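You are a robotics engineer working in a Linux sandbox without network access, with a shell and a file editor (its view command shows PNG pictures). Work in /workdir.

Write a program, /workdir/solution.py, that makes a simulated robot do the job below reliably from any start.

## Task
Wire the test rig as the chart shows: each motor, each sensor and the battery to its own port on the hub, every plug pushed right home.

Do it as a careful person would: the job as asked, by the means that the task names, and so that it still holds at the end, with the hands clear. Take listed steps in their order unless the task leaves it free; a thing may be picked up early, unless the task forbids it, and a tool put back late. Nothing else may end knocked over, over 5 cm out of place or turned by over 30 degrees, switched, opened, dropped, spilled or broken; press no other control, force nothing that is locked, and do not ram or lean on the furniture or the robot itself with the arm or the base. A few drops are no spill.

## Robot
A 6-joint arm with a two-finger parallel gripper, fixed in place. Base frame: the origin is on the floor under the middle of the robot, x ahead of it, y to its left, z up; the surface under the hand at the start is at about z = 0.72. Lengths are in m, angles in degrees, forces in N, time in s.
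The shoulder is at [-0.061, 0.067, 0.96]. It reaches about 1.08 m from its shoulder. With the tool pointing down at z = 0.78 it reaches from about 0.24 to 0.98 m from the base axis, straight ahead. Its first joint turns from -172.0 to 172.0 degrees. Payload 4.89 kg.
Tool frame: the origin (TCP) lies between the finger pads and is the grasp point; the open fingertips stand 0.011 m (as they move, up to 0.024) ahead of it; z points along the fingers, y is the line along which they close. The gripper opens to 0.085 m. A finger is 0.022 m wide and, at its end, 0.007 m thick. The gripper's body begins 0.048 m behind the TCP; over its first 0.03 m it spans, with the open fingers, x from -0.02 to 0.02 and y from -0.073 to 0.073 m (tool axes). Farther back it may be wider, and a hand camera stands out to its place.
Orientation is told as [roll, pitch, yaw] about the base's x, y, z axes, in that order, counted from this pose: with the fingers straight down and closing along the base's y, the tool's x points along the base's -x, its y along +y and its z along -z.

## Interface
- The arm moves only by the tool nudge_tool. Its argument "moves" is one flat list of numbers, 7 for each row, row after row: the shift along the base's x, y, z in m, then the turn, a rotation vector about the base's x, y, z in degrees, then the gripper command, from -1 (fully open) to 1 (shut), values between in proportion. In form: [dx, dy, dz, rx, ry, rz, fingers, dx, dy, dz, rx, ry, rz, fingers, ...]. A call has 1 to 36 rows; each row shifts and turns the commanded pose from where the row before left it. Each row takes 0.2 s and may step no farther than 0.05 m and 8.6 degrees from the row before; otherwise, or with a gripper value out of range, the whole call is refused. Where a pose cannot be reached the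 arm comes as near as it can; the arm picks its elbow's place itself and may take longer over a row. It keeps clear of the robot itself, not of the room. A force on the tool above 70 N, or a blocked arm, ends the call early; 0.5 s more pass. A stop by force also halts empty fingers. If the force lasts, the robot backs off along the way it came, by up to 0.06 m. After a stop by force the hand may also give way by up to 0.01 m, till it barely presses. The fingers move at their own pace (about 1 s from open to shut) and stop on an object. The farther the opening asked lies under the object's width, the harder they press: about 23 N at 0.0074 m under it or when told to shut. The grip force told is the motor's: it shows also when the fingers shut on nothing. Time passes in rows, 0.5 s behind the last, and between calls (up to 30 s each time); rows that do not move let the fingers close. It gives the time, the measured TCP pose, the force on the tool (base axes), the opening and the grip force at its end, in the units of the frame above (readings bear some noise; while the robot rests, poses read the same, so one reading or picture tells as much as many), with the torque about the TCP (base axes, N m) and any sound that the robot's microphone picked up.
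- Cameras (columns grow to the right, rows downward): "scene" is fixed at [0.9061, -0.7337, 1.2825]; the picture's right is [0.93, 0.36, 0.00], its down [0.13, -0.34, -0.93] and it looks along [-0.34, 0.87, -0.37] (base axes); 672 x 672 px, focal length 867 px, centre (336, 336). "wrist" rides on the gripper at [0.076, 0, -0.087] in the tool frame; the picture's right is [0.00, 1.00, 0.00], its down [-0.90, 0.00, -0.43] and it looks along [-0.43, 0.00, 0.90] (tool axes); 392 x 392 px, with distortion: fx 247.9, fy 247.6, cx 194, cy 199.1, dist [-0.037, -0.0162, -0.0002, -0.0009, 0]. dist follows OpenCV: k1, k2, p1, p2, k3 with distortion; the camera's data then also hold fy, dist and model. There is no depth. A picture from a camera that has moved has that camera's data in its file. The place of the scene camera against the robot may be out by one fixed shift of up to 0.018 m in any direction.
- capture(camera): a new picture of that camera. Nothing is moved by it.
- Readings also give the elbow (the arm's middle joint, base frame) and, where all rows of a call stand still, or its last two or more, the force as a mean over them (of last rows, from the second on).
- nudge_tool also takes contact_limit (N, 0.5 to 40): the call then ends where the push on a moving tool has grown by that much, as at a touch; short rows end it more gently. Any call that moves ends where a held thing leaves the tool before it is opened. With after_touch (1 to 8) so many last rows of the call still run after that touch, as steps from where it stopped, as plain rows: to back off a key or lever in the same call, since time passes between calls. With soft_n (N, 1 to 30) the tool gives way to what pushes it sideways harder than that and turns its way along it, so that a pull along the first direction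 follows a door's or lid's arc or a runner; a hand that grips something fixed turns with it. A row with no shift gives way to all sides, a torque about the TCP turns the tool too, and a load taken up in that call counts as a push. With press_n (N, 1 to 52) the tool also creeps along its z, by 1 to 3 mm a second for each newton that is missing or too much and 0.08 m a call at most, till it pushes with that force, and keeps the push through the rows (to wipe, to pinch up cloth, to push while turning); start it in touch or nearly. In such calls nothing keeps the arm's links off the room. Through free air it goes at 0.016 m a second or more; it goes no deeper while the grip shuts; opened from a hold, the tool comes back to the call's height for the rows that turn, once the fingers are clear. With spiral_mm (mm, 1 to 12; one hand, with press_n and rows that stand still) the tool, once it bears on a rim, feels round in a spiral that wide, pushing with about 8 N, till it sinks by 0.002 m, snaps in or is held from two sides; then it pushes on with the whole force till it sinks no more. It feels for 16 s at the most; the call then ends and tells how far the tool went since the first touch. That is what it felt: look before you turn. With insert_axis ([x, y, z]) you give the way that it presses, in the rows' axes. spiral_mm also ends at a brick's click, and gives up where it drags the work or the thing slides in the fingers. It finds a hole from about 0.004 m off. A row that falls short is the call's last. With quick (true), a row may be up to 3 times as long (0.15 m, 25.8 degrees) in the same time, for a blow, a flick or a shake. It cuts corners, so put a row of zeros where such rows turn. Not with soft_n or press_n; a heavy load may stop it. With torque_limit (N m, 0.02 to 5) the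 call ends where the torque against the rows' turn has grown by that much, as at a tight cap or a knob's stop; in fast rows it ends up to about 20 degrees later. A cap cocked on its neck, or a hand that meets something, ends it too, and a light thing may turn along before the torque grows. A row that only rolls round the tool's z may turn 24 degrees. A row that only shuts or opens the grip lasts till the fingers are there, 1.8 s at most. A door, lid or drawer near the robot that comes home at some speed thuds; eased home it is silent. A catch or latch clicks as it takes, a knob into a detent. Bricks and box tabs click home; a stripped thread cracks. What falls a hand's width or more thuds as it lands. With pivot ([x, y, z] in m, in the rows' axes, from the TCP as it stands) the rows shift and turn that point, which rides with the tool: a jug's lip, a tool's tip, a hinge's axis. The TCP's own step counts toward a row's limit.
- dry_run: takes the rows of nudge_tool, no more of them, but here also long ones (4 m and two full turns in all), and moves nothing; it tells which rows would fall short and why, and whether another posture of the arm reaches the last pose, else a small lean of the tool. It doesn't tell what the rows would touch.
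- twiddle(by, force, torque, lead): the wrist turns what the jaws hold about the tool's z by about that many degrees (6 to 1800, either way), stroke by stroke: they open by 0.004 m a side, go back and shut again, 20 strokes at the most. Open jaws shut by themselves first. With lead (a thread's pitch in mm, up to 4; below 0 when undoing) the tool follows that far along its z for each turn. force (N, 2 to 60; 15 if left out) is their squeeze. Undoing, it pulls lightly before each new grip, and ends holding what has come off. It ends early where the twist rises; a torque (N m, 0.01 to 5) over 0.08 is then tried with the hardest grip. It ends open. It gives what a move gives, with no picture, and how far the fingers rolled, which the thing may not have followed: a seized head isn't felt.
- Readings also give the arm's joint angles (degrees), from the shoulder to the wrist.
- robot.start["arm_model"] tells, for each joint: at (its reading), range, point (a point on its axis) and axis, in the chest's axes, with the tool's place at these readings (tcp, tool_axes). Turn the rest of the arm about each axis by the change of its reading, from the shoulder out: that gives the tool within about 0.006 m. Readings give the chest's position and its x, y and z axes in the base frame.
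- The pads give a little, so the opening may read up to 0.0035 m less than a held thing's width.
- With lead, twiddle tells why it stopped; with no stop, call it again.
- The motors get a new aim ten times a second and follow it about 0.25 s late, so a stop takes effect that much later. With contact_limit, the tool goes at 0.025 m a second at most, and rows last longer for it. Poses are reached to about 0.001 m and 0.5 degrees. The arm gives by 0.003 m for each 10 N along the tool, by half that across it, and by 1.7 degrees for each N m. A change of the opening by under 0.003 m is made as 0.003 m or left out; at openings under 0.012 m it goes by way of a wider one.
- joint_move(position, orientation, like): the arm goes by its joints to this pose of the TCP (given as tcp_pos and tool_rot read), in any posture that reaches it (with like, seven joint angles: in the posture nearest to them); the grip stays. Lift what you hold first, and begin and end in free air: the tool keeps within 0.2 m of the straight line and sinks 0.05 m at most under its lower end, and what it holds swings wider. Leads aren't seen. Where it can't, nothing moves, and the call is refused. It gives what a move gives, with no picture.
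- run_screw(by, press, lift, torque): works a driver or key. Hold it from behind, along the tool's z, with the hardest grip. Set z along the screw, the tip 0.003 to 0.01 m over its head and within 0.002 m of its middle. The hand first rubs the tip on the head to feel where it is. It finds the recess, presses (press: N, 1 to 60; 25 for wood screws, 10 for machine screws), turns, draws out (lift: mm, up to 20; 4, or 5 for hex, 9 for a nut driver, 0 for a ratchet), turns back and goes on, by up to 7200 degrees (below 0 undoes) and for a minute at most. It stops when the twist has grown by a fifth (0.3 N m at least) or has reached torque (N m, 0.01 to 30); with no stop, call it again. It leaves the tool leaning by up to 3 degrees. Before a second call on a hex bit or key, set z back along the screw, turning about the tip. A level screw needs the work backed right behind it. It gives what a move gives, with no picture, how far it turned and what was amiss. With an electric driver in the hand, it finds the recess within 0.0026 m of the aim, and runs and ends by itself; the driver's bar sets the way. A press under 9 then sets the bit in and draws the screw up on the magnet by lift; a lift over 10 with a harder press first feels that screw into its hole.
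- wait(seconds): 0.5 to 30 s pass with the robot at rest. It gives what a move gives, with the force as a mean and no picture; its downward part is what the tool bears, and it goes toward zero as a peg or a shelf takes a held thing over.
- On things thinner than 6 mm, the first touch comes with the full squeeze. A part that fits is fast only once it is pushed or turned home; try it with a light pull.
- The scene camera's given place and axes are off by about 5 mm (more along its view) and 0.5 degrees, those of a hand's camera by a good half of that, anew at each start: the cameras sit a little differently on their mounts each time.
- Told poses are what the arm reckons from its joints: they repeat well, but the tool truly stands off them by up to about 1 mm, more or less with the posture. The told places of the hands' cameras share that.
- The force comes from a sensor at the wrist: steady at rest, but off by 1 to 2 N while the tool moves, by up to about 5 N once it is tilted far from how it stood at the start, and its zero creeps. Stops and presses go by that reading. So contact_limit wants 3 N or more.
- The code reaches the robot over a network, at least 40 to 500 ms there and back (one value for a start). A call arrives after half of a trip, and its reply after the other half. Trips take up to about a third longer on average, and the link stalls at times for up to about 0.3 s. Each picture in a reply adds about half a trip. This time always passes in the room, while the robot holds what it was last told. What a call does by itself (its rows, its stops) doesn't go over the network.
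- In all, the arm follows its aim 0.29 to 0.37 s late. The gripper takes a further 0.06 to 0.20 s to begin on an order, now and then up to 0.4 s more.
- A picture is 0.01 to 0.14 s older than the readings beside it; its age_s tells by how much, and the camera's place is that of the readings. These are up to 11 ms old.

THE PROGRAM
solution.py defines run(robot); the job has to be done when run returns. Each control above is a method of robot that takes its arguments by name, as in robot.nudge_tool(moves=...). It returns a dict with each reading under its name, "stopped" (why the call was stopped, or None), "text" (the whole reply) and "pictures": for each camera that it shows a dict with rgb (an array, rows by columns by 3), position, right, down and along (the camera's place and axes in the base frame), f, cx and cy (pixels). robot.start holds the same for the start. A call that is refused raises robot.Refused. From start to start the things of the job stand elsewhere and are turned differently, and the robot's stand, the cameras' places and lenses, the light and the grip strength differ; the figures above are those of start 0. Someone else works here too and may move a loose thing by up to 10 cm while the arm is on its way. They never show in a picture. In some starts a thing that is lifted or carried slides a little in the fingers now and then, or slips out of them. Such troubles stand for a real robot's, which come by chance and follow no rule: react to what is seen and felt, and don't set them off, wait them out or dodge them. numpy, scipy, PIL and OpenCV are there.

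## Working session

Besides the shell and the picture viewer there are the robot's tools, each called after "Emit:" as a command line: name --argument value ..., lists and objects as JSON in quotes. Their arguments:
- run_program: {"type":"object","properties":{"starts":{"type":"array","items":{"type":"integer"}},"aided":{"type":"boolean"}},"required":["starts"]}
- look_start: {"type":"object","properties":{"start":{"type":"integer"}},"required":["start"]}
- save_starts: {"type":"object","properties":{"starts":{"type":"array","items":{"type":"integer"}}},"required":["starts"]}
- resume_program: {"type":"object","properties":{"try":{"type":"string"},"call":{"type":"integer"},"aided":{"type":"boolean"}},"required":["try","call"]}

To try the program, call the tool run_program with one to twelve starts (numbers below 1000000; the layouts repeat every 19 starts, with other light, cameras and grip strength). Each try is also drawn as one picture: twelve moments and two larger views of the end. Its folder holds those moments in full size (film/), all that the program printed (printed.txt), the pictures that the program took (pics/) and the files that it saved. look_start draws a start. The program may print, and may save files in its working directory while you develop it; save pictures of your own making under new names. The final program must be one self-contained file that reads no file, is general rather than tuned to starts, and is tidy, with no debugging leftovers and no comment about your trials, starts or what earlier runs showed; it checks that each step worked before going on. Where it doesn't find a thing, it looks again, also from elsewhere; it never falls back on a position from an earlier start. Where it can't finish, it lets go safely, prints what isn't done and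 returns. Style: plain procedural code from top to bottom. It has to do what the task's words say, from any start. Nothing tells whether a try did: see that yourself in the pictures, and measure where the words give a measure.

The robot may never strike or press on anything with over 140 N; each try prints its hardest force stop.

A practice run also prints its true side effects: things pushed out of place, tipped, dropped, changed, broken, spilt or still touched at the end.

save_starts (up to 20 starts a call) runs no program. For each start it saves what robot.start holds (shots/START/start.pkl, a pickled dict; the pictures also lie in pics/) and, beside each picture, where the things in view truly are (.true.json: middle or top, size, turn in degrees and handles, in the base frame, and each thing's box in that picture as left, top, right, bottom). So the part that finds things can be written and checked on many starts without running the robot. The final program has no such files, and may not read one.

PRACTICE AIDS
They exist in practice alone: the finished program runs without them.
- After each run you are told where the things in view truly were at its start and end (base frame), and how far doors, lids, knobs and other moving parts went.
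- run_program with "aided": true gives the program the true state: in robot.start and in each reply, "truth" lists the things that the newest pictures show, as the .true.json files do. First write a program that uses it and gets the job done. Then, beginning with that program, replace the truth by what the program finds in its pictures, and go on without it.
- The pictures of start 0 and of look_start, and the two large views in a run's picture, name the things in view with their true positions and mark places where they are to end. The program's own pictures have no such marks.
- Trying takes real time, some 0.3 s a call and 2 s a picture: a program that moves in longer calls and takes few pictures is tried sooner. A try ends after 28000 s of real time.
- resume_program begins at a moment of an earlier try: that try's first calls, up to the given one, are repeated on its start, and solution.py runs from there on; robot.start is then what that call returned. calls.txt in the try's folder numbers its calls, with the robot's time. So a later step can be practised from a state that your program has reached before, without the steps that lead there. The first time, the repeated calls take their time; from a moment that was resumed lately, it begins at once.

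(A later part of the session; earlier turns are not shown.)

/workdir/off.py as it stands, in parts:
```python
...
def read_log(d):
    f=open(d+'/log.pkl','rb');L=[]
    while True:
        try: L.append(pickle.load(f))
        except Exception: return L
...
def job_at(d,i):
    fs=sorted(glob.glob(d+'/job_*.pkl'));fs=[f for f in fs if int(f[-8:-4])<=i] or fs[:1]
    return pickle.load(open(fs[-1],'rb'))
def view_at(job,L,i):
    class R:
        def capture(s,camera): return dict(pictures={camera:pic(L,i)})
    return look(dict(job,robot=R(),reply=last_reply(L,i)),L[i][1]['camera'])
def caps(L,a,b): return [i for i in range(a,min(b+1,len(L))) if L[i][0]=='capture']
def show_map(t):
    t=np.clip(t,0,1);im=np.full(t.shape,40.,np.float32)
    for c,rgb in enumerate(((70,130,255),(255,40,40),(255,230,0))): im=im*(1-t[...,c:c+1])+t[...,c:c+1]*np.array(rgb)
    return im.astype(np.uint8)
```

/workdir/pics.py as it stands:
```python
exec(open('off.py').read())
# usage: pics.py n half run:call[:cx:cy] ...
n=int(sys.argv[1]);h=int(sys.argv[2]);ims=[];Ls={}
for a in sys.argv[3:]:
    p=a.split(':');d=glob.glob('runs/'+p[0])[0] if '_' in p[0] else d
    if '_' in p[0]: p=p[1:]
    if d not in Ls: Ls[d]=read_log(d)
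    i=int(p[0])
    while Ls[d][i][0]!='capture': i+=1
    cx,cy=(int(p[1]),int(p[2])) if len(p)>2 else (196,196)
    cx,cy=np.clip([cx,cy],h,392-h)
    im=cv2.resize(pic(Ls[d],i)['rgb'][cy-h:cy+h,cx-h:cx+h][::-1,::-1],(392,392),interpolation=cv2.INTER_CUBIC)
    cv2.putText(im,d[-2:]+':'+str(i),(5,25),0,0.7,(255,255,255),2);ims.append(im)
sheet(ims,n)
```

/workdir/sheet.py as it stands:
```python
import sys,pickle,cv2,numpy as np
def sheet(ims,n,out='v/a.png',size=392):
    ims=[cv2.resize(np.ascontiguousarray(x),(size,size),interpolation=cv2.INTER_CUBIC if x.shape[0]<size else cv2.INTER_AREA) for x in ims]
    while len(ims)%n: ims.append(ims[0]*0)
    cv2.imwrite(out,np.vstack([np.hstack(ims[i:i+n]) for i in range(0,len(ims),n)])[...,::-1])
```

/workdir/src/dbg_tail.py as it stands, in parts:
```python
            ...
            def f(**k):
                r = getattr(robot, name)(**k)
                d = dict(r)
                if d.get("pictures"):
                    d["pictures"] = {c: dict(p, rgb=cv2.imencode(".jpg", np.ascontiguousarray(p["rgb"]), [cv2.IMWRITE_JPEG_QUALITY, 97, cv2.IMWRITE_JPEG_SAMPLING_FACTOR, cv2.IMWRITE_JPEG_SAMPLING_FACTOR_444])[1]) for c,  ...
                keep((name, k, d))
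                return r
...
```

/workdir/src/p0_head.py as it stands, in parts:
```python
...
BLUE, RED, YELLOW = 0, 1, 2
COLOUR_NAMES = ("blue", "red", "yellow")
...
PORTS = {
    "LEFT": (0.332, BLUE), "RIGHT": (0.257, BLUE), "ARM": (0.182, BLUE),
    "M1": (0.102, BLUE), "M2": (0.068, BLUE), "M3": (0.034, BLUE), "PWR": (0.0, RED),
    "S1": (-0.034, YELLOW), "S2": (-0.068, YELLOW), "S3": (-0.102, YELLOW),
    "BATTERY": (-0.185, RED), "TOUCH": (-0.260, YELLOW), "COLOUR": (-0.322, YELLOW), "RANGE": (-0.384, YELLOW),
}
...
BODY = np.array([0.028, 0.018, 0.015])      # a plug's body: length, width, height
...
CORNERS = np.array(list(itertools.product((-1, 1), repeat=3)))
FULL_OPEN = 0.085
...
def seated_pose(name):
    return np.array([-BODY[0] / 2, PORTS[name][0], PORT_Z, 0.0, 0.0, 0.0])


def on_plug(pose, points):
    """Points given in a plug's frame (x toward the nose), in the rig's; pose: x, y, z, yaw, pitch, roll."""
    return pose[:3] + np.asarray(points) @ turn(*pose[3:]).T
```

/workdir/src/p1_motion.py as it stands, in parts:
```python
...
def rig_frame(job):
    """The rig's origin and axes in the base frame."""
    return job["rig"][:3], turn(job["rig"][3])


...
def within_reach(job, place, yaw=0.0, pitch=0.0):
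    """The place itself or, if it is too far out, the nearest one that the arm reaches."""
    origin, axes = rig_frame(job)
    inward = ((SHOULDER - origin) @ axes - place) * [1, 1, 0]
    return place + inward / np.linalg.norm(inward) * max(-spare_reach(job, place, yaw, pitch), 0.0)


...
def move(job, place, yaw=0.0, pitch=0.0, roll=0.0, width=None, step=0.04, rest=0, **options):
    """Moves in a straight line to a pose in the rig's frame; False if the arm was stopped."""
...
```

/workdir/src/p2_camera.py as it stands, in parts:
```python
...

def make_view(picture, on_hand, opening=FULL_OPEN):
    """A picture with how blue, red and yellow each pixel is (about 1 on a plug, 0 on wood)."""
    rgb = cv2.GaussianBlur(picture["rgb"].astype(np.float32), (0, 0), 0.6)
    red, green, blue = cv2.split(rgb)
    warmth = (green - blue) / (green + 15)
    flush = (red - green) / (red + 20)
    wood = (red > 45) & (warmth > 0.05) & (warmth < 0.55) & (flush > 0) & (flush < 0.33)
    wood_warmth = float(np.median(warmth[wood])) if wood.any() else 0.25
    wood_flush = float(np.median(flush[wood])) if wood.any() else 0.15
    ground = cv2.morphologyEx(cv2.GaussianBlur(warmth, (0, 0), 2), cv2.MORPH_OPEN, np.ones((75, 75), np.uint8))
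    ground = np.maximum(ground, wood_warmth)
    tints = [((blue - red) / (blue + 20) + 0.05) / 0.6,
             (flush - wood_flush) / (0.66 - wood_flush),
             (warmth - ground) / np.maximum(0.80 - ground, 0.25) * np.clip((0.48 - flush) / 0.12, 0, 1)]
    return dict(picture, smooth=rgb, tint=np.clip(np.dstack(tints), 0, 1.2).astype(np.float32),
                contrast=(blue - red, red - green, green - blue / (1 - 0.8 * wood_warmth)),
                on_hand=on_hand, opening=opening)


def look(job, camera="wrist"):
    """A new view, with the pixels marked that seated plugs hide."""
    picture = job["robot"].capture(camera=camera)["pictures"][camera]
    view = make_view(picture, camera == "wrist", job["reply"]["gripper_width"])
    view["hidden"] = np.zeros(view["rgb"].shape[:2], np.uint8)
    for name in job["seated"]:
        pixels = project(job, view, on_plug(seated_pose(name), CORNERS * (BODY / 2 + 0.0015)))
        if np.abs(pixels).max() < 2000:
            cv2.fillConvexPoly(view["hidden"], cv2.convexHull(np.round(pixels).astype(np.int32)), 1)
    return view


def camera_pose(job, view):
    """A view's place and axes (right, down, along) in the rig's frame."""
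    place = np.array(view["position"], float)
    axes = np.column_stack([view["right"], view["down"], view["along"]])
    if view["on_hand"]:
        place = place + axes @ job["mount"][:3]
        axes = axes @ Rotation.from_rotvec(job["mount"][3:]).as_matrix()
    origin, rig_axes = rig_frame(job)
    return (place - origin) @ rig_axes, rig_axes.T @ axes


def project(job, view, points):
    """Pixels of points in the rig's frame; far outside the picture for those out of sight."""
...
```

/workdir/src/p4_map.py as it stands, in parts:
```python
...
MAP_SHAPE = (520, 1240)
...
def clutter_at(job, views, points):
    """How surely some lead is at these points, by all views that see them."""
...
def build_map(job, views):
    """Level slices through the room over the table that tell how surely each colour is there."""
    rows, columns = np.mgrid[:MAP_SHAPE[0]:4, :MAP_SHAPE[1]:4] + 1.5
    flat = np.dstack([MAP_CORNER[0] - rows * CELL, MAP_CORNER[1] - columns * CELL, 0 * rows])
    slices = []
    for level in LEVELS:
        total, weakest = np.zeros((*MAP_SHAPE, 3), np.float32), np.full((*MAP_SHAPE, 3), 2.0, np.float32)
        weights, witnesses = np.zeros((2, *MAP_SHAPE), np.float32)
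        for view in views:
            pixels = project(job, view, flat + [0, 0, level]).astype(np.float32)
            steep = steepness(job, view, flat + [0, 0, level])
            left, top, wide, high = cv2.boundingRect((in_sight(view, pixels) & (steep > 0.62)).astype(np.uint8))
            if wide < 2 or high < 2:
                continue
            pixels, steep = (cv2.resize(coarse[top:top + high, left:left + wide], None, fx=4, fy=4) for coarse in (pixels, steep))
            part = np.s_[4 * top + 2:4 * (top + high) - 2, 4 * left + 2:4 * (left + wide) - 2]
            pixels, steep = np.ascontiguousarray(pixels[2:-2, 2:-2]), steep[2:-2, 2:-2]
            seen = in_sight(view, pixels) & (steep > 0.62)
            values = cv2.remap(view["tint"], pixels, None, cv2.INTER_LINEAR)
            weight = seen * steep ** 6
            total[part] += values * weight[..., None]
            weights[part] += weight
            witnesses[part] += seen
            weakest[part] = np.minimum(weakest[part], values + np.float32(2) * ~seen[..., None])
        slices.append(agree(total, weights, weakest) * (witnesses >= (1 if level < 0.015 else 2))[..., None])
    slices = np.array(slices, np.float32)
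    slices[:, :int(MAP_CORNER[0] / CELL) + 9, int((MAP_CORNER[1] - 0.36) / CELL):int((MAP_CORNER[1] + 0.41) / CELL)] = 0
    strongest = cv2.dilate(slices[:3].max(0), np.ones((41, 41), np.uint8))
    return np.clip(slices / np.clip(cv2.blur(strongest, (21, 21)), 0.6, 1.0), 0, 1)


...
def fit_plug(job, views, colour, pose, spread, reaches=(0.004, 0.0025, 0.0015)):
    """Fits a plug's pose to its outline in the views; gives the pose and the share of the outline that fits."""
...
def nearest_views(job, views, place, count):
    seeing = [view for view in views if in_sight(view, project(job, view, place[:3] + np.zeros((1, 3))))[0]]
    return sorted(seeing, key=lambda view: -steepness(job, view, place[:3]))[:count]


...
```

View /workdir/v/a.png

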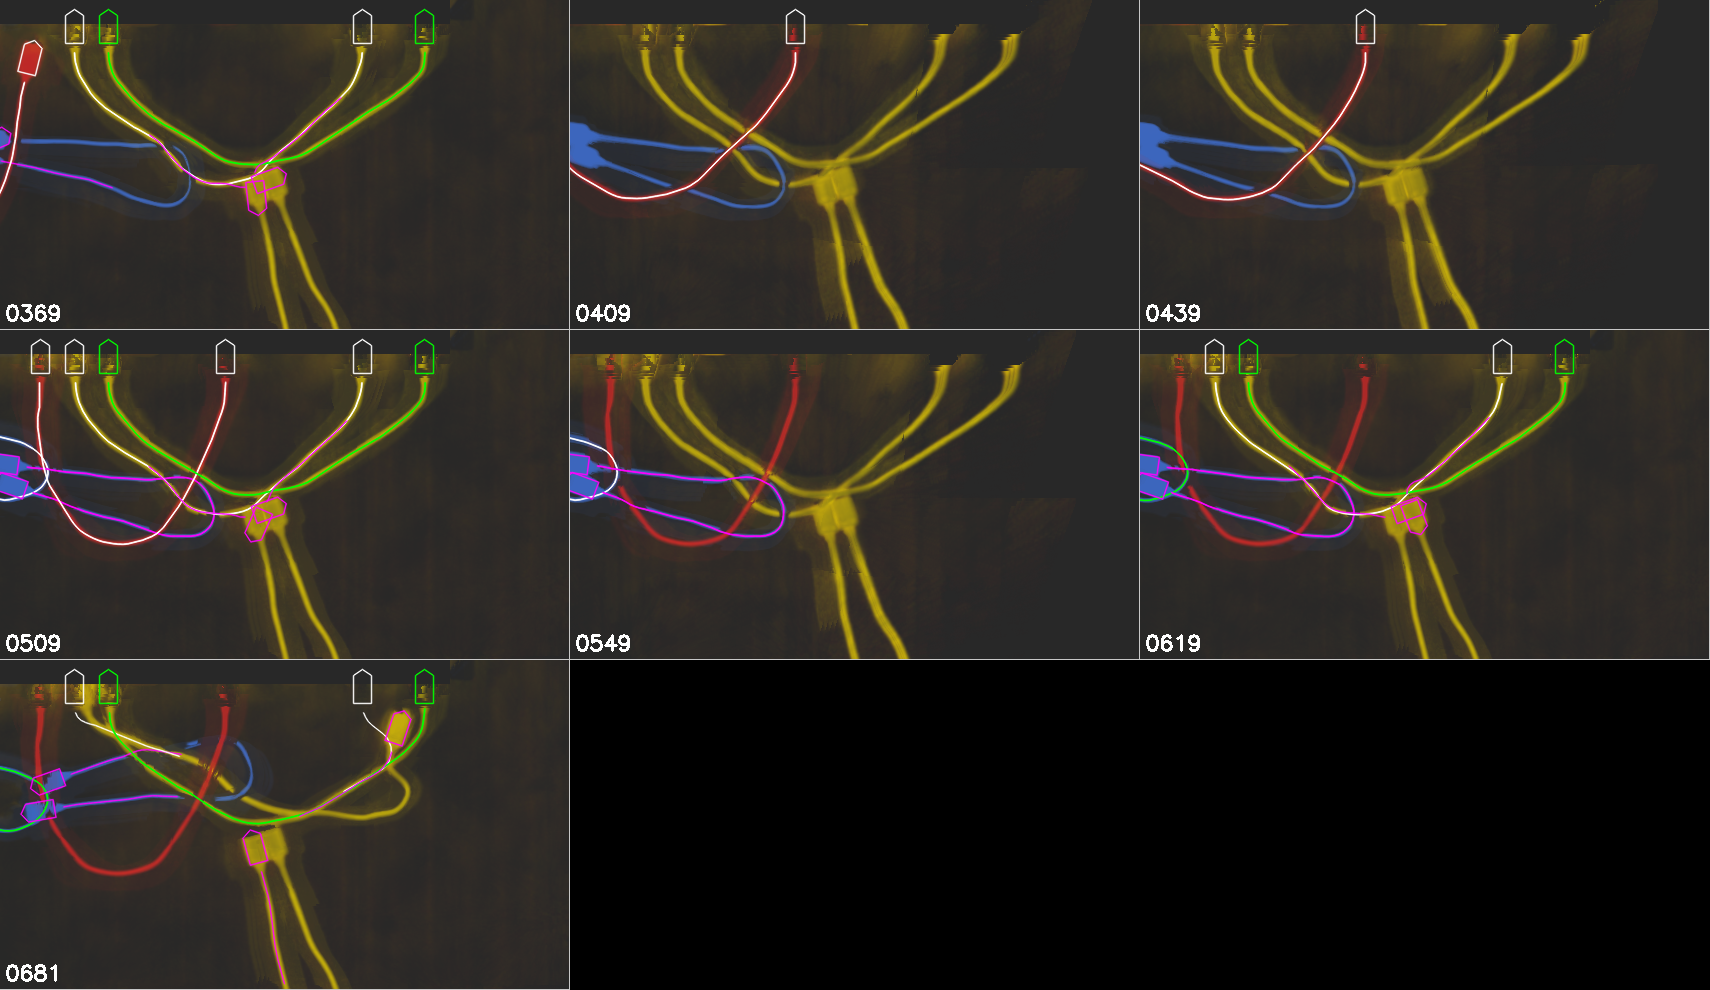

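```bash
cd /workdir; python3 pics.py 4 70 009_start0:74:196:150 77:196:150 79:196:150 009_start2:94:196:90 134:196:90 009_start12:82:196:120 150:196:120 174:196:120
```

```text
(no output)
```

View /workdir/v/a.png

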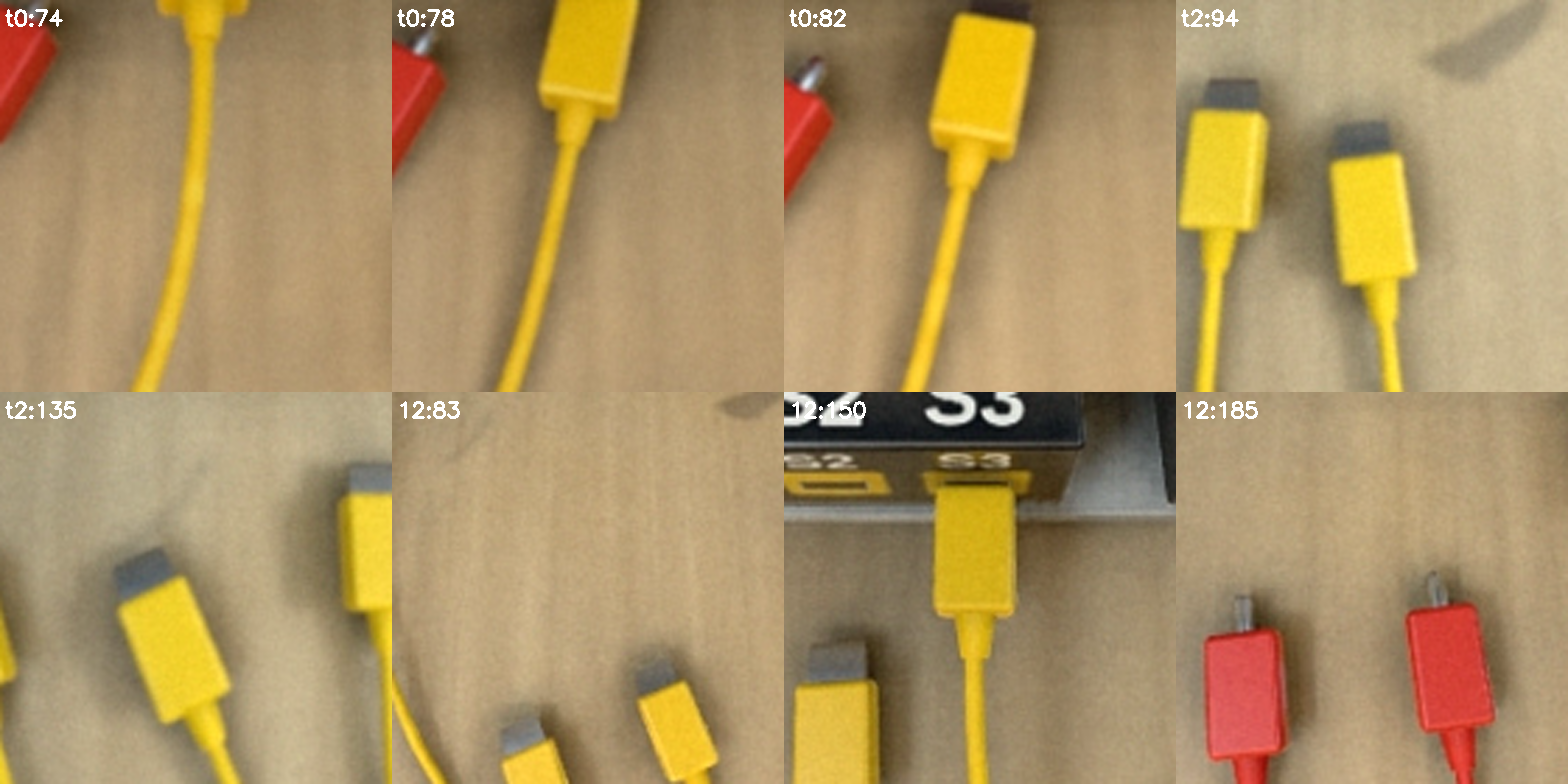

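```bash
cd /workdir; cat > c1.py <<'E'
exec(open('off.py').read())
d='runs/009_start12';L=read_log(d);job=job_at(d,100)
C=caps(L,77,310)
print(C)
def gap(job,views,name):
    pose,share=fit_plug(job,views,PORTS[name][1],seated_pose(name),(0.003,0.0006,0.0004,1.5,1.5,1.0),(0.003,0.0015))
    return np.round((seated_pose(name)-pose)[:3]*1e3,1),round(share,2)
groups=[];cur=[]
for c in C:
    if cur and c-cur[-1]>3: groups.append(cur);cur=[]
    cur.append(c)
groups.append(cur)
for g in groups:
    if len(g)<3: continue
    name='S3' if g[0]<180 else 'M2'
    V=[view_at(job,L,i) for i in g[:3]]
    print(g,name,gap(job,V[:2],name),gap(job,V[2:],name),gap(job,V,name))
for d,a,b in (('runs/008_start2',900,921),('runs/008_start12',915,935),('runs/008_start2',645,671),('runs/008_start12',645,671),('runs/008_start0',640,681),('runs/008_start0',1020,1043)):
    L=read_log(d);job=job_at(d,b);names=job['seated'];job['seated']=[]
    b=max(int(f[-8:-4]) for f in glob.glob(d+'/job_*') if int(f[-8:-4])<=b)
    I=[];i=b
    while L[i][0]=='capture': I.append(i);i-=2
    V=[view_at(job,L,i) for i in I]
    print(d,b,len(V))
    for name in names:
        W=nearest_views(job,V,seated_pose(name),3)
        pts=on_plug(seated_pose(name),[(x,y,0.0075) for x in (-0.010,-0.004) for y in (-0.004,0.004)])
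        if W: print('  ',name,len(W),gap(job,W,name),clutter_at(job,V,pts).round(2))
E
python3 c1.py
```

```text
[81, 83, 85, 98, 100, 102, 123, 125, 127, 146, 148, 150, 169, 171, 173, 185, 187, 189, 191, 196, 202, 207, 209, 211, 223, 225, 227, 246, 248, 250, 269, 271, 273, 295, 297, 299]
[81, 83, 85] S3 (array([-0.6, -0.6, -0. ]), 1.0) (array([-1.4, -0.1, -0. ]), 0.9) (array([-1.3, -0.3, -0. ]), 0.95)
[98, 100, 102] S3 (array([-0.4, -0.3,  0.1]), 1.0) (array([-0.5,  0. , -0.1]), 0.91) (array([-0.5, -0.1,  0. ]), 0.95)
[123, 125, 127] S3 (array([-0.4, -0.3,  0.2]), 1.0) (array([-1.4, -0.3, -0.2]), 0.84) (array([-1.1, -0.3,  0.1]), 0.91)
[146, 148, 150] S3 (array([ 1.4, -0.5, -0.2]), 1.0) (array([ 1.9, -0.5,  0.6]), 0.96) (array([ 1.9, -0.5, -0. ]), 0.97)
[169, 171, 173] S3 (array([-3.1, -0.9,  0.2]), 0.0) (array([-1.3,  0.2,  0.1]), 0.27) (array([-1.4, -0.1,  0.2]), 0.16)
[185, 187, 189, 191] M2 (array([-2.5,  1.6, -0.1]), 0.23) (array([0., 0., 0.]), 0.0) (array([-2.5,  1.6, -0.1]), 0.18)
[207, 209, 211] M2 (array([-0.4, -0.6, -0.3]), 1.0) (array([-0.8, -0.3, -0.2]), 1.0) (array([-0.7, -0.4, -0.4]), 1.0)
[223, 225, 227] M2 (array([-0.4, -0.6, -0. ]), 1.0) (array([-1. , -0.3,  0. ]), 1.0) (array([-0.9, -0.4,  0. ]), 1.0)
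[246, 248, 250] M2 (array([ 0.3, -0.5,  0.2]), 1.0) (array([-1.2, -0.2, -0. ]), 0.92) (array([-0.1, -0.3,  0.1]), 0.89)
[269, 271, 273] M2 (array([ 1.5, -0.4,  0.4]), 1.0) (array([2.2, 0.1, 0.3]), 1.0) (array([ 2.1, -0.1,  0.4]), 1.0)
[295, 297, 299] M2 (array([5.2, 0.9, 0.1]), 0.97) (array([-1.3,  1.1,  0. ]), 0.68) (array([-1.3,  0.9, -0.1]), 0.68)
runs/008_start2 921 8
   TOUCH 1 (array([-0.8,  0.6, -0.1]), 0.97) [0.8  0.83 0.87 0.91]
   S3 3 (array([-1.1,  0. ,  0. ]), 0.97) [0.99 0.99 1.03 1.03]
   PWR 3 (array([-0.6,  0.4, -0.2]), 0.94) [1.01 1.02 1.05 1.06]
   BATTERY 3 (array([-1.4,  0.5, -0. ]), 1.0) [1.01 1.02 1.05 1.05]
   ARM 3 (array([-0.8, -0.1, -0.3]), 0.99) [1.19 1.2  1.19 1.2 ]
   M1 3 (array([-0.5, -0.2, -0.5]), 0.98) [1.2 1.2 1.2 1.2]
   COLOUR 1 (array([-0.9,  0.4, -0.2]), 1.0) [0.66 0.7  0.72 0.74]
   S1 3 (array([-0.3,  0.2, -0.4]), 0.98) [1.04 1.06 1.08 1.08]
   S2 3 (array([-0.8, -0.3, -0.2]), 0.98) [0.98 0.98 1.06 1.08]
   M2 3 (array([-0.5, -0.3, -0.2]), 0.97) [1.2 1.2 1.2 1.2]
   LEFT 3 (array([-1.2,  0.2, -0.5]), 0.97) [1.2 1.2 1.2 1.2]
   M3 3 (array([-0.6, -0.2, -0.1]), 0.98) [1.18 1.19 1.19 1.2 ]
   RIGHT 3 (array([-0.9, -0.1, -0.4]), 0.98) [1.2 1.2 1.2 1.2]
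runs/008_start12 935 8
   BATTERY 3 (array([-0.9, -0.2,  0.2]), 0.98) [1.07 1.05 1.09 1.09]
   PWR 3 (array([-0.7, -0.1, -0.5]), 0.99) [1.05 1.06 1.1  1.07]
   M3 3 (array([-0.6, -0.5, -0.1]), 1.0) [1.2 1.2 1.2 1.2]
   ARM 1 (array([-0.4, -0.4, -0.1]), 1.0) [1.2  1.19 1.2  1.2 ]
   M1 1 (array([-0.6, -0.4, -0.1]), 1.0) [1.2 1.2 1.2 1.2]
   COLOUR 3 (array([-0.9, -0. ,  0.1]), 0.98) [1.04 1.05 1.07 1.09]
   S1 3 (array([-0.7,  0.2, -0.5]), 0.99) [1.08 1.07 1.1  1.1 ]
   M2 3 (array([-0.5, -0.3, -0.3]), 1.0) [1.2 1.2 1.2 1.2]
   RANGE 3 (array([-1. , -0.2, -0.5]), 0.98) [1.03 1.04 1.09 1.08]
   S2 3 (array([-0.8, -0.5, -0.3]), 0.99) [1.06 1.08 1.11 1.11]
   TOUCH 3 (array([-0.8, -0.2, -0. ]), 0.98) [1.03 1.04 1.08 1.1 ]
   S3 3 (array([-0.7, -0.4, -0.3]), 0.99) [1.04 1.06 1.09 1.09]
runs/008_start2 657 6
   S3 1 (array([-1.1,  0.3, -0. ]), 1.0) [0.9  0.92 0.99 0.98]
   PWR 3 (array([-0.9,  0.2, -0.5]), 0.9) [1.01 1.01 1.05 1.05]
   BATTERY 1 (array([-0.9,  0.7, -0.2]), 1.0) [0.79 0.81 0.85 0.88]
   ARM 3 (array([-0.9, -0.2, -0. ]), 1.0) [1.19 1.2  1.19 1.2 ]
   M1 3 (array([-0.9,  0. , -0.1]), 0.94) [1.2 1.2 1.2 1.2]
   S1 3 (array([-0.6,  0.6, -0.2]), 0.86) [1.07 1.01 1.05 1.06]
   S2 2 (array([-1.5,  0. , -0.4]), 1.0) [0.98 1.01 1.06 1.07]
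   M2 3 (array([-1. ,  0.1, -0.9]), 1.0) [1.2 1.2 1.2 1.2]
runs/008_start12 671 12
   BATTERY 3 (array([-1.3, -0.5,  0.1]), 0.99) [1.04 1.06 1.07 1.07]
   PWR 3 (array([-0.6, -0.4, -0.3]), 0.97) [1.06 1.08 1.1  1.1 ]
   RIGHT 3 (array([-0.1, -0.6,  0.7]), 0.95) [1.18 1.2  1.19 1.2 ]
   M3 3 (array([-0.4, -0.3, -0. ]), 1.0) [1.2 1.2 1.2 1.2]
   ARM 3 (array([-0.7, -0.3, -0.1]), 0.98) [1.2 1.2 1.2 1.2]
   M1 3 (array([-0.6, -0.8, -0.1]), 1.0) [1.19 1.2  1.2  1.2 ]
   COLOUR 3 (array([-0.9, -0. , -0.3]), 0.98) [1.06 1.05 1.09 1.08]
   S1 3 (array([-0.6, -0.2, -0.3]), 1.0) [1.05 1.08 1.1  1.11]
   LEFT 3 (array([-0.8, -0.6,  0. ]), 0.98) [1.2 1.2 1.2 1.2]
   M2 3 (array([-0.5, -0.3,  0. ]), 1.0) [1.19 1.2  1.2  1.2 ]
runs/008_start0 681 22
   S1 3 (array([-2. ,  3.7, -0.4]), 0.72) [1.02 0.1  1.04 0.29]
   COLOUR 3 (array([-2.7, -0.2,  0.2]), 0.14) [0.06 0.03 0.08 0.08]
   M1 3 (array([-1.5, -0.1, -0.6]), 0.95) [1.16 1.17 1.18 1.19]
   ARM 3 (array([-1.4,  0.1, -0.5]), 0.99) [1.16 1.17 1.18 1.19]
   S2 3 (array([-0.7,  0.9, -0.9]), 0.91) [0.99 0.99 1.06 1.04]
   RANGE 3 (array([-1.3,  0. , -0.5]), 0.91) [0.86 0.87 0.96 0.97]
   BATTERY 3 (array([-1.1,  0. , -0.3]), 0.96) [1.02 1.03 1.05 1.06]
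   PWR 3 (array([-1.4,  0.2, -0.4]), 0.95) [1.03 1.03 1.06 1.05]
   M2 3 (array([-1.1, -0. , -0.4]), 1.0) [1.17 1.16 1.2  1.18]
   LEFT 3 (array([-1.3,  0. , -0.5]), 0.99) [1.17 1.17 1.19 1.19]
runs/008_start0 1043 8
   S1 3 (array([-3.3, -2.4, -0.3]), 0.34) [0.07 0.06 0.07 0.06]
   M1 3 (array([-0.5, -0. , -0.4]), 1.0) [1.17 1.18 1.19 1.2 ]
   ARM 3 (array([-0.7,  0.2, -0.6]), 1.0) [1.17 1.18 1.19 1.19]
   S2 3 (array([-3.3,  1.5, -0.3]), 0.24) [0.07 0.08 0.07 0.07]
   BATTERY 1 (array([-0.6, -0.1,  0. ]), 1.0) [0.97 1.01 1.   1.04]
   PWR 3 (array([-0.7, -0.3, -0.8]), 0.96) [1.04 1.06 1.09 1.09]
   M2 3 (array([-0.4, -0.1, -0.6]), 1.0) [1.18 1.18 1.19 1.19]
   LEFT 3 (array([-1.6,  0.4, -0.6]), 1.0) [1.19 1.18 1.2  1.2 ]
   TOUCH 1 (array([-0.8,  0.2, -0.1]), 1.0) [0.71 0.79 0.78 0.89]
   S3 3 (array([-1.6,  0.3, -0.4]), 0.97) [0.98 1.03 1.06 1.09]
   RIGHT 3 (array([-0.8,  0.1, -0.3]), 0.99) [1.18 1.17 1.2  1.2 ]
   M3 3 (array([-0.6,  0.2, -0.9]), 1.0) [1.17 1.18 1.19 1.19]
```

```bash
cd /workdir; cat > c2.py <<'E'
exec(open('off.py').read())
d='runs/008_start0';L=read_log(d);job=job_at(d,369)
for i in (361,363):
    t=L[i][2].get('truth');print(i,len(t));
print(t[:3])
E
python3 c2.py; du -sh runs; df -h /workdir | tail -1; free -g | head -2
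```

```text
361 16
363 16
[{'name': 'blue lead', 'centre': [0.256, 0.481, 0.723], 'corners': [[0.248, 0.403, 0.722], [0.32, 0.564, 0.727], [0.275, 0.584, 0.727], [0.203, 0.414, 0.722]], 'top_z': 0.727}, {'name': 'blue plug', 'centre': [0.284, 0.605, 0.727], 'size': [0.018, 0.015, 0.05], 'yaw': -24.0, 'tilt': 90, 'foot_top_z': [0.72, 0.735]}, {'name': 'blue plug', 'centre': [0.33, 0.585, 0.727], 'size': [0.018, 0.015, 0.05], 'yaw': -24.0, 'tilt': 90, 'foot_top_z': [0.72, 0.735]}]
956M	runs
/dev/vda        252G  2.4G   79G   3% /
               total        used        free      shared  buff/cache   available
Mem:               3           0           3           0           0           3
```

```bash
cd /workdir; python3 - <<'E'
p='src/p2_camera.py';s=open(p).read()
old=s[s.index('def make_view'):s.index('def camera_pose')]
new='''def make_view(picture, on_hand, opening=FULL_OPEN):
    """A picture with how blue, red, yellow and metal-grey each pixel is (about 1 on a plug, 0 on wood)."""
    rgb = cv2.GaussianBlur(picture["rgb"].astype(np.float32), (0, 0), 0.6)
    red, green, blue = cv2.split(rgb)
    warmth = (green - blue) / (green + 15)
    flush = (red - green) / (red + 20)
    wood = (red > 45) & (warmth > 0.05) & (warmth < 0.55) & (flush > 0) & (flush < 0.33)
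    wood_warmth = float(np.median(warmth[wood])) if wood.any() else 0.25
    wood_flush = float(np.median(flush[wood])) if wood.any() else 0.15
    ground = cv2.morphologyEx(cv2.GaussianBlur(warmth, (0, 0), 2), cv2.MORPH_OPEN, np.ones((75, 75), np.uint8))
    ground = np.maximum(ground, wood_warmth)
    tints = [((blue - red) / (blue + 20) + 0.05) / 0.6,
             (flush - wood_flush) / (0.66 - wood_flush),
             (warmth - ground) / np.maximum(0.80 - ground, 0.25) * np.clip((0.48 - flush) / 0.12, 0, 1)]
    grey = np.clip((wood_warmth + wood_flush - warmth - flush - 0.06) / 0.2, 0, 1) * np.clip(2 - 3 * tints[BLUE], 0, 1)
    return dict(picture, smooth=rgb, tint=np.clip(np.dstack(tints), 0, 1.2).astype(np.float32), grey=grey.astype(np.float32),
                contrast=(blue - red, red - green, green - blue / (1 - 0.8 * wood_warmth)), on_hand=on_hand, opening=opening)


def look(job, camera="wrist"):
    picture = job["robot"].capture(camera=camera)["pictures"][camera]
    return make_view(picture, camera == "wrist", job["reply"]["gripper_width"])


def look_from(job, place):
    """A view from a place over the table, or from as near to it as the arm reaches."""
    move(job, within_reach(job, np.array(place)), width=FULL_OPEN, rest=1)
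    return look(job)


def without_seated(job, view):
    """The view with the pixels marked as hidden that seated plugs cover."""
    hidden = np.zeros(view["rgb"].shape[:2], np.uint8)
    for name in job["seated"]:
        pixels = project(job, view, on_plug(seated_pose(name), CORNERS * (BODY / 2 + 0.0015)))
        if np.abs(pixels).max() < 2000:
            cv2.fillConvexPoly(hidden, cv2.convexHull(np.round(pixels).astype(np.int32)), 1)
    return dict(view, hidden=hidden)


'''
s=s.replace(old,new);open(p,'w').write(s)
p='src/p4_map.py';s=open(p).read()
s=s.replace('''    """Level slices through the room over the table that tell how surely each colour is there."""''','''    """Level slices through the room over the table that tell how surely each colour is there, and one for metal."""''')
s=s.replace("np.zeros((*MAP_SHAPE, 3), np.float32), np.full((*MAP_SHAPE, 3), 2.0, np.float32)","np.zeros((*MAP_SHAPE, 4), np.float32), np.full((*MAP_SHAPE, 4), 2.0, np.float32)")
s=s.replace('''cv2.remap(view["tint"], pixels,''','''cv2.remap(np.dstack([view["tint"], view["grey"]]), pixels,''')
s=s.replace('''    strongest = cv2.dilate(slices[:3]''','''    slices, metal = slices[..., :3], slices[1:3, ..., 3].max(0)
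    strongest = cv2.dilate(slices[:3]''').replace("0.6, 1.0), 0, 1)\n","0.6, 1.0), 0, 1), metal\n")
open(p,'w').write(s)
E
cat >> off.py <<'E'
def survey_calls(L,b):
    I=[];i=b
    while L[i][0]=='capture' and L[i-1][0]=='nudge_tool' and abs(L[i-1][2]['tcp_pos'][2]-0.91)<0.01: I.append(i);i-=2
    return I[::-1]
def surveys(d): return sorted(int(f[-8:-4]) for f in glob.glob(d+'/job_*.pkl'))
def true_plugs(job,L,i):
    while 'truth' not in L[i][2]: i-=1
    o,ax=rig_frame(job)
    return [(COLOUR_NAMES.index(t['name'].split()[0]),(np.array(t['centre'])-o)@ax,t.get('yaw',0)+90-job['rig'][3],t.get('tilt')) for t in L[i][2]['truth'] if t['name'].endswith('plug')]
E
cat > c3.py <<'E'
exec(open('off.py').read())
os.makedirs('cache',exist_ok=True)
for d in sys.argv[1:]:
    L=read_log(d)
    for b in surveys(d)[:26]:
        job=job_at(d,b);V=[without_seated(job,view_at(job,L,i)) for i in survey_calls(L,b)]
        s,m=build_map(job,V)
        np.savez_compressed('cache/%s_%04d.npz'%(d.split('/')[1],b),s=(s*255).round().astype(np.uint8),m=(m*255).round().astype(np.uint8))
E
(python3 c3.py runs/008_start0 runs/008_start2 & python3 c3.py runs/008_start12 runs/008_start15; wait)
python3 - <<'E'
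exec(open('off.py').read())
o=[]
for f,x0 in (('008_start0_0369',540),('008_start0_0897',440),('008_start2_0459',480),('008_start12_0862',480),('008_start15_0058',440),('008_start2_0728',250)):
    z=np.load('cache/'+f+'.npz');s=z['s']/np.float32(255);m=z['m']/255.
    im=show_map(s[2]).astype(float);im=im*(1-m[...,None])+m[...,None]*np.array([230,230,230])
    o.append(cv2.resize(im[20:280,x0:x0+370].astype(np.uint8),None,fx=1.5,fy=1.5))
cv2.imwrite('v/a.png',np.vstack([np.hstack(o[:3]),np.hstack(o[3:])])[...,::-1])
E
```

```text
Traceback (most recent call last):
  File "<stdin>", line 4, in <module>
FileNotFoundError: [Errno 2] No such file or directory: 'cache/008_start15_0058.npz'
```

View /workdir/v/a.png

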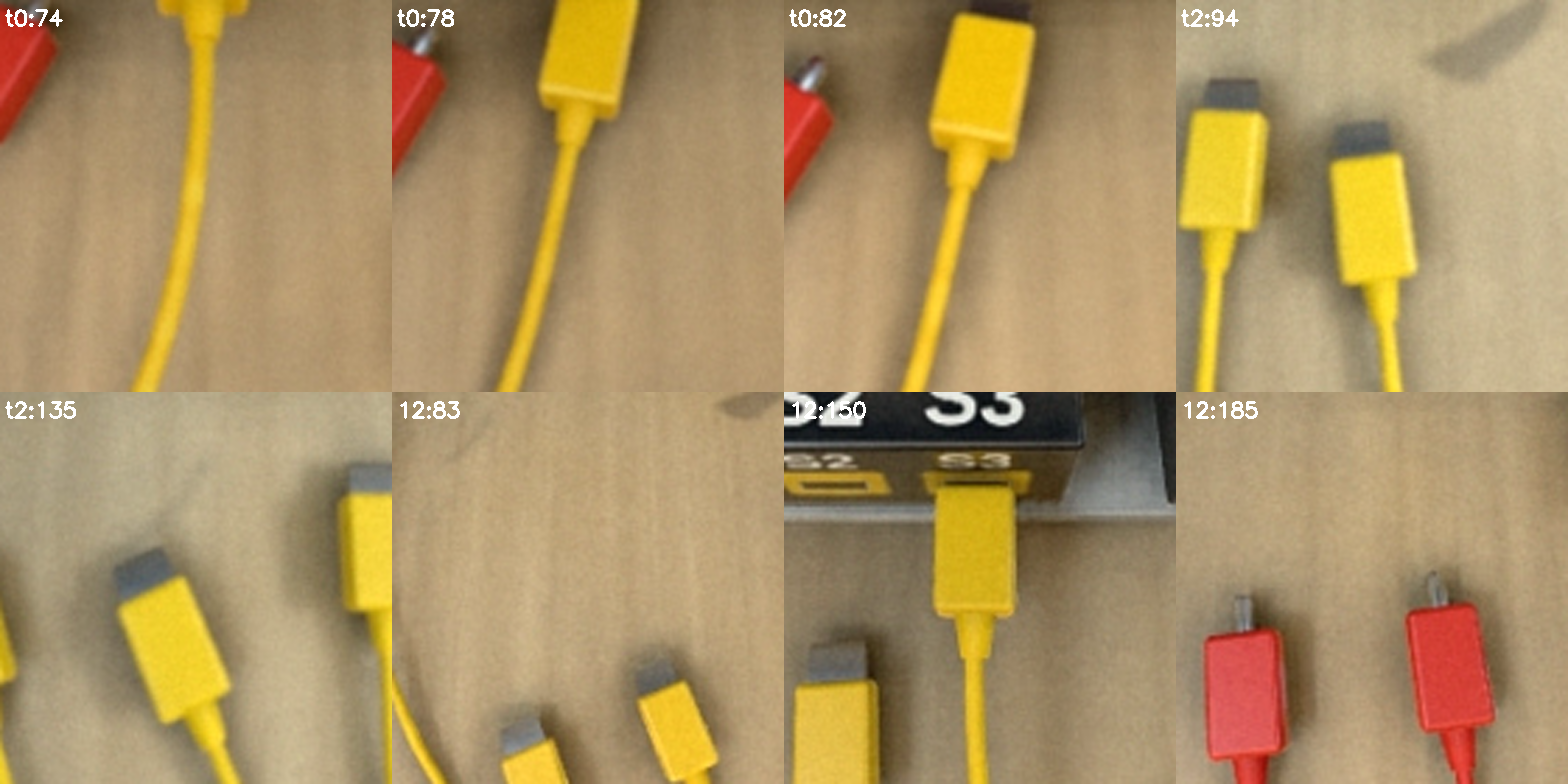

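```bash
cd /workdir; ls cache | grep start15 | head -3; python3 - <<'E'
exec(open('off.py').read())
o=[]
for f,x0 in (('008_start0_0369',540),('008_start0_0897',440),('008_start2_0459',480),('008_start12_0862',480),(sorted(glob.glob('cache/008_start15*'))[0][6:-4],440),('008_start2_0728',250)):
    z=np.load('cache/'+f+'.npz');s=z['s']/np.float32(255);m=z['m']/255.
    im=show_map(s[2]).astype(float);im=im*(1-m[...,None])+m[...,None]*np.array([230,230,230])
    o.append(cv2.resize(im[20:280,x0:x0+370].astype(np.uint8),None,fx=1.5,fy=1.5))
cv2.imwrite('v/a.png',np.vstack([np.hstack(o[:3]),np.hstack(o[3:])])[...,::-1]);print('ok')
E
```

```text
008_start15_0062.npz
008_start15_0103.npz
008_start15_0152.npz
ok
```

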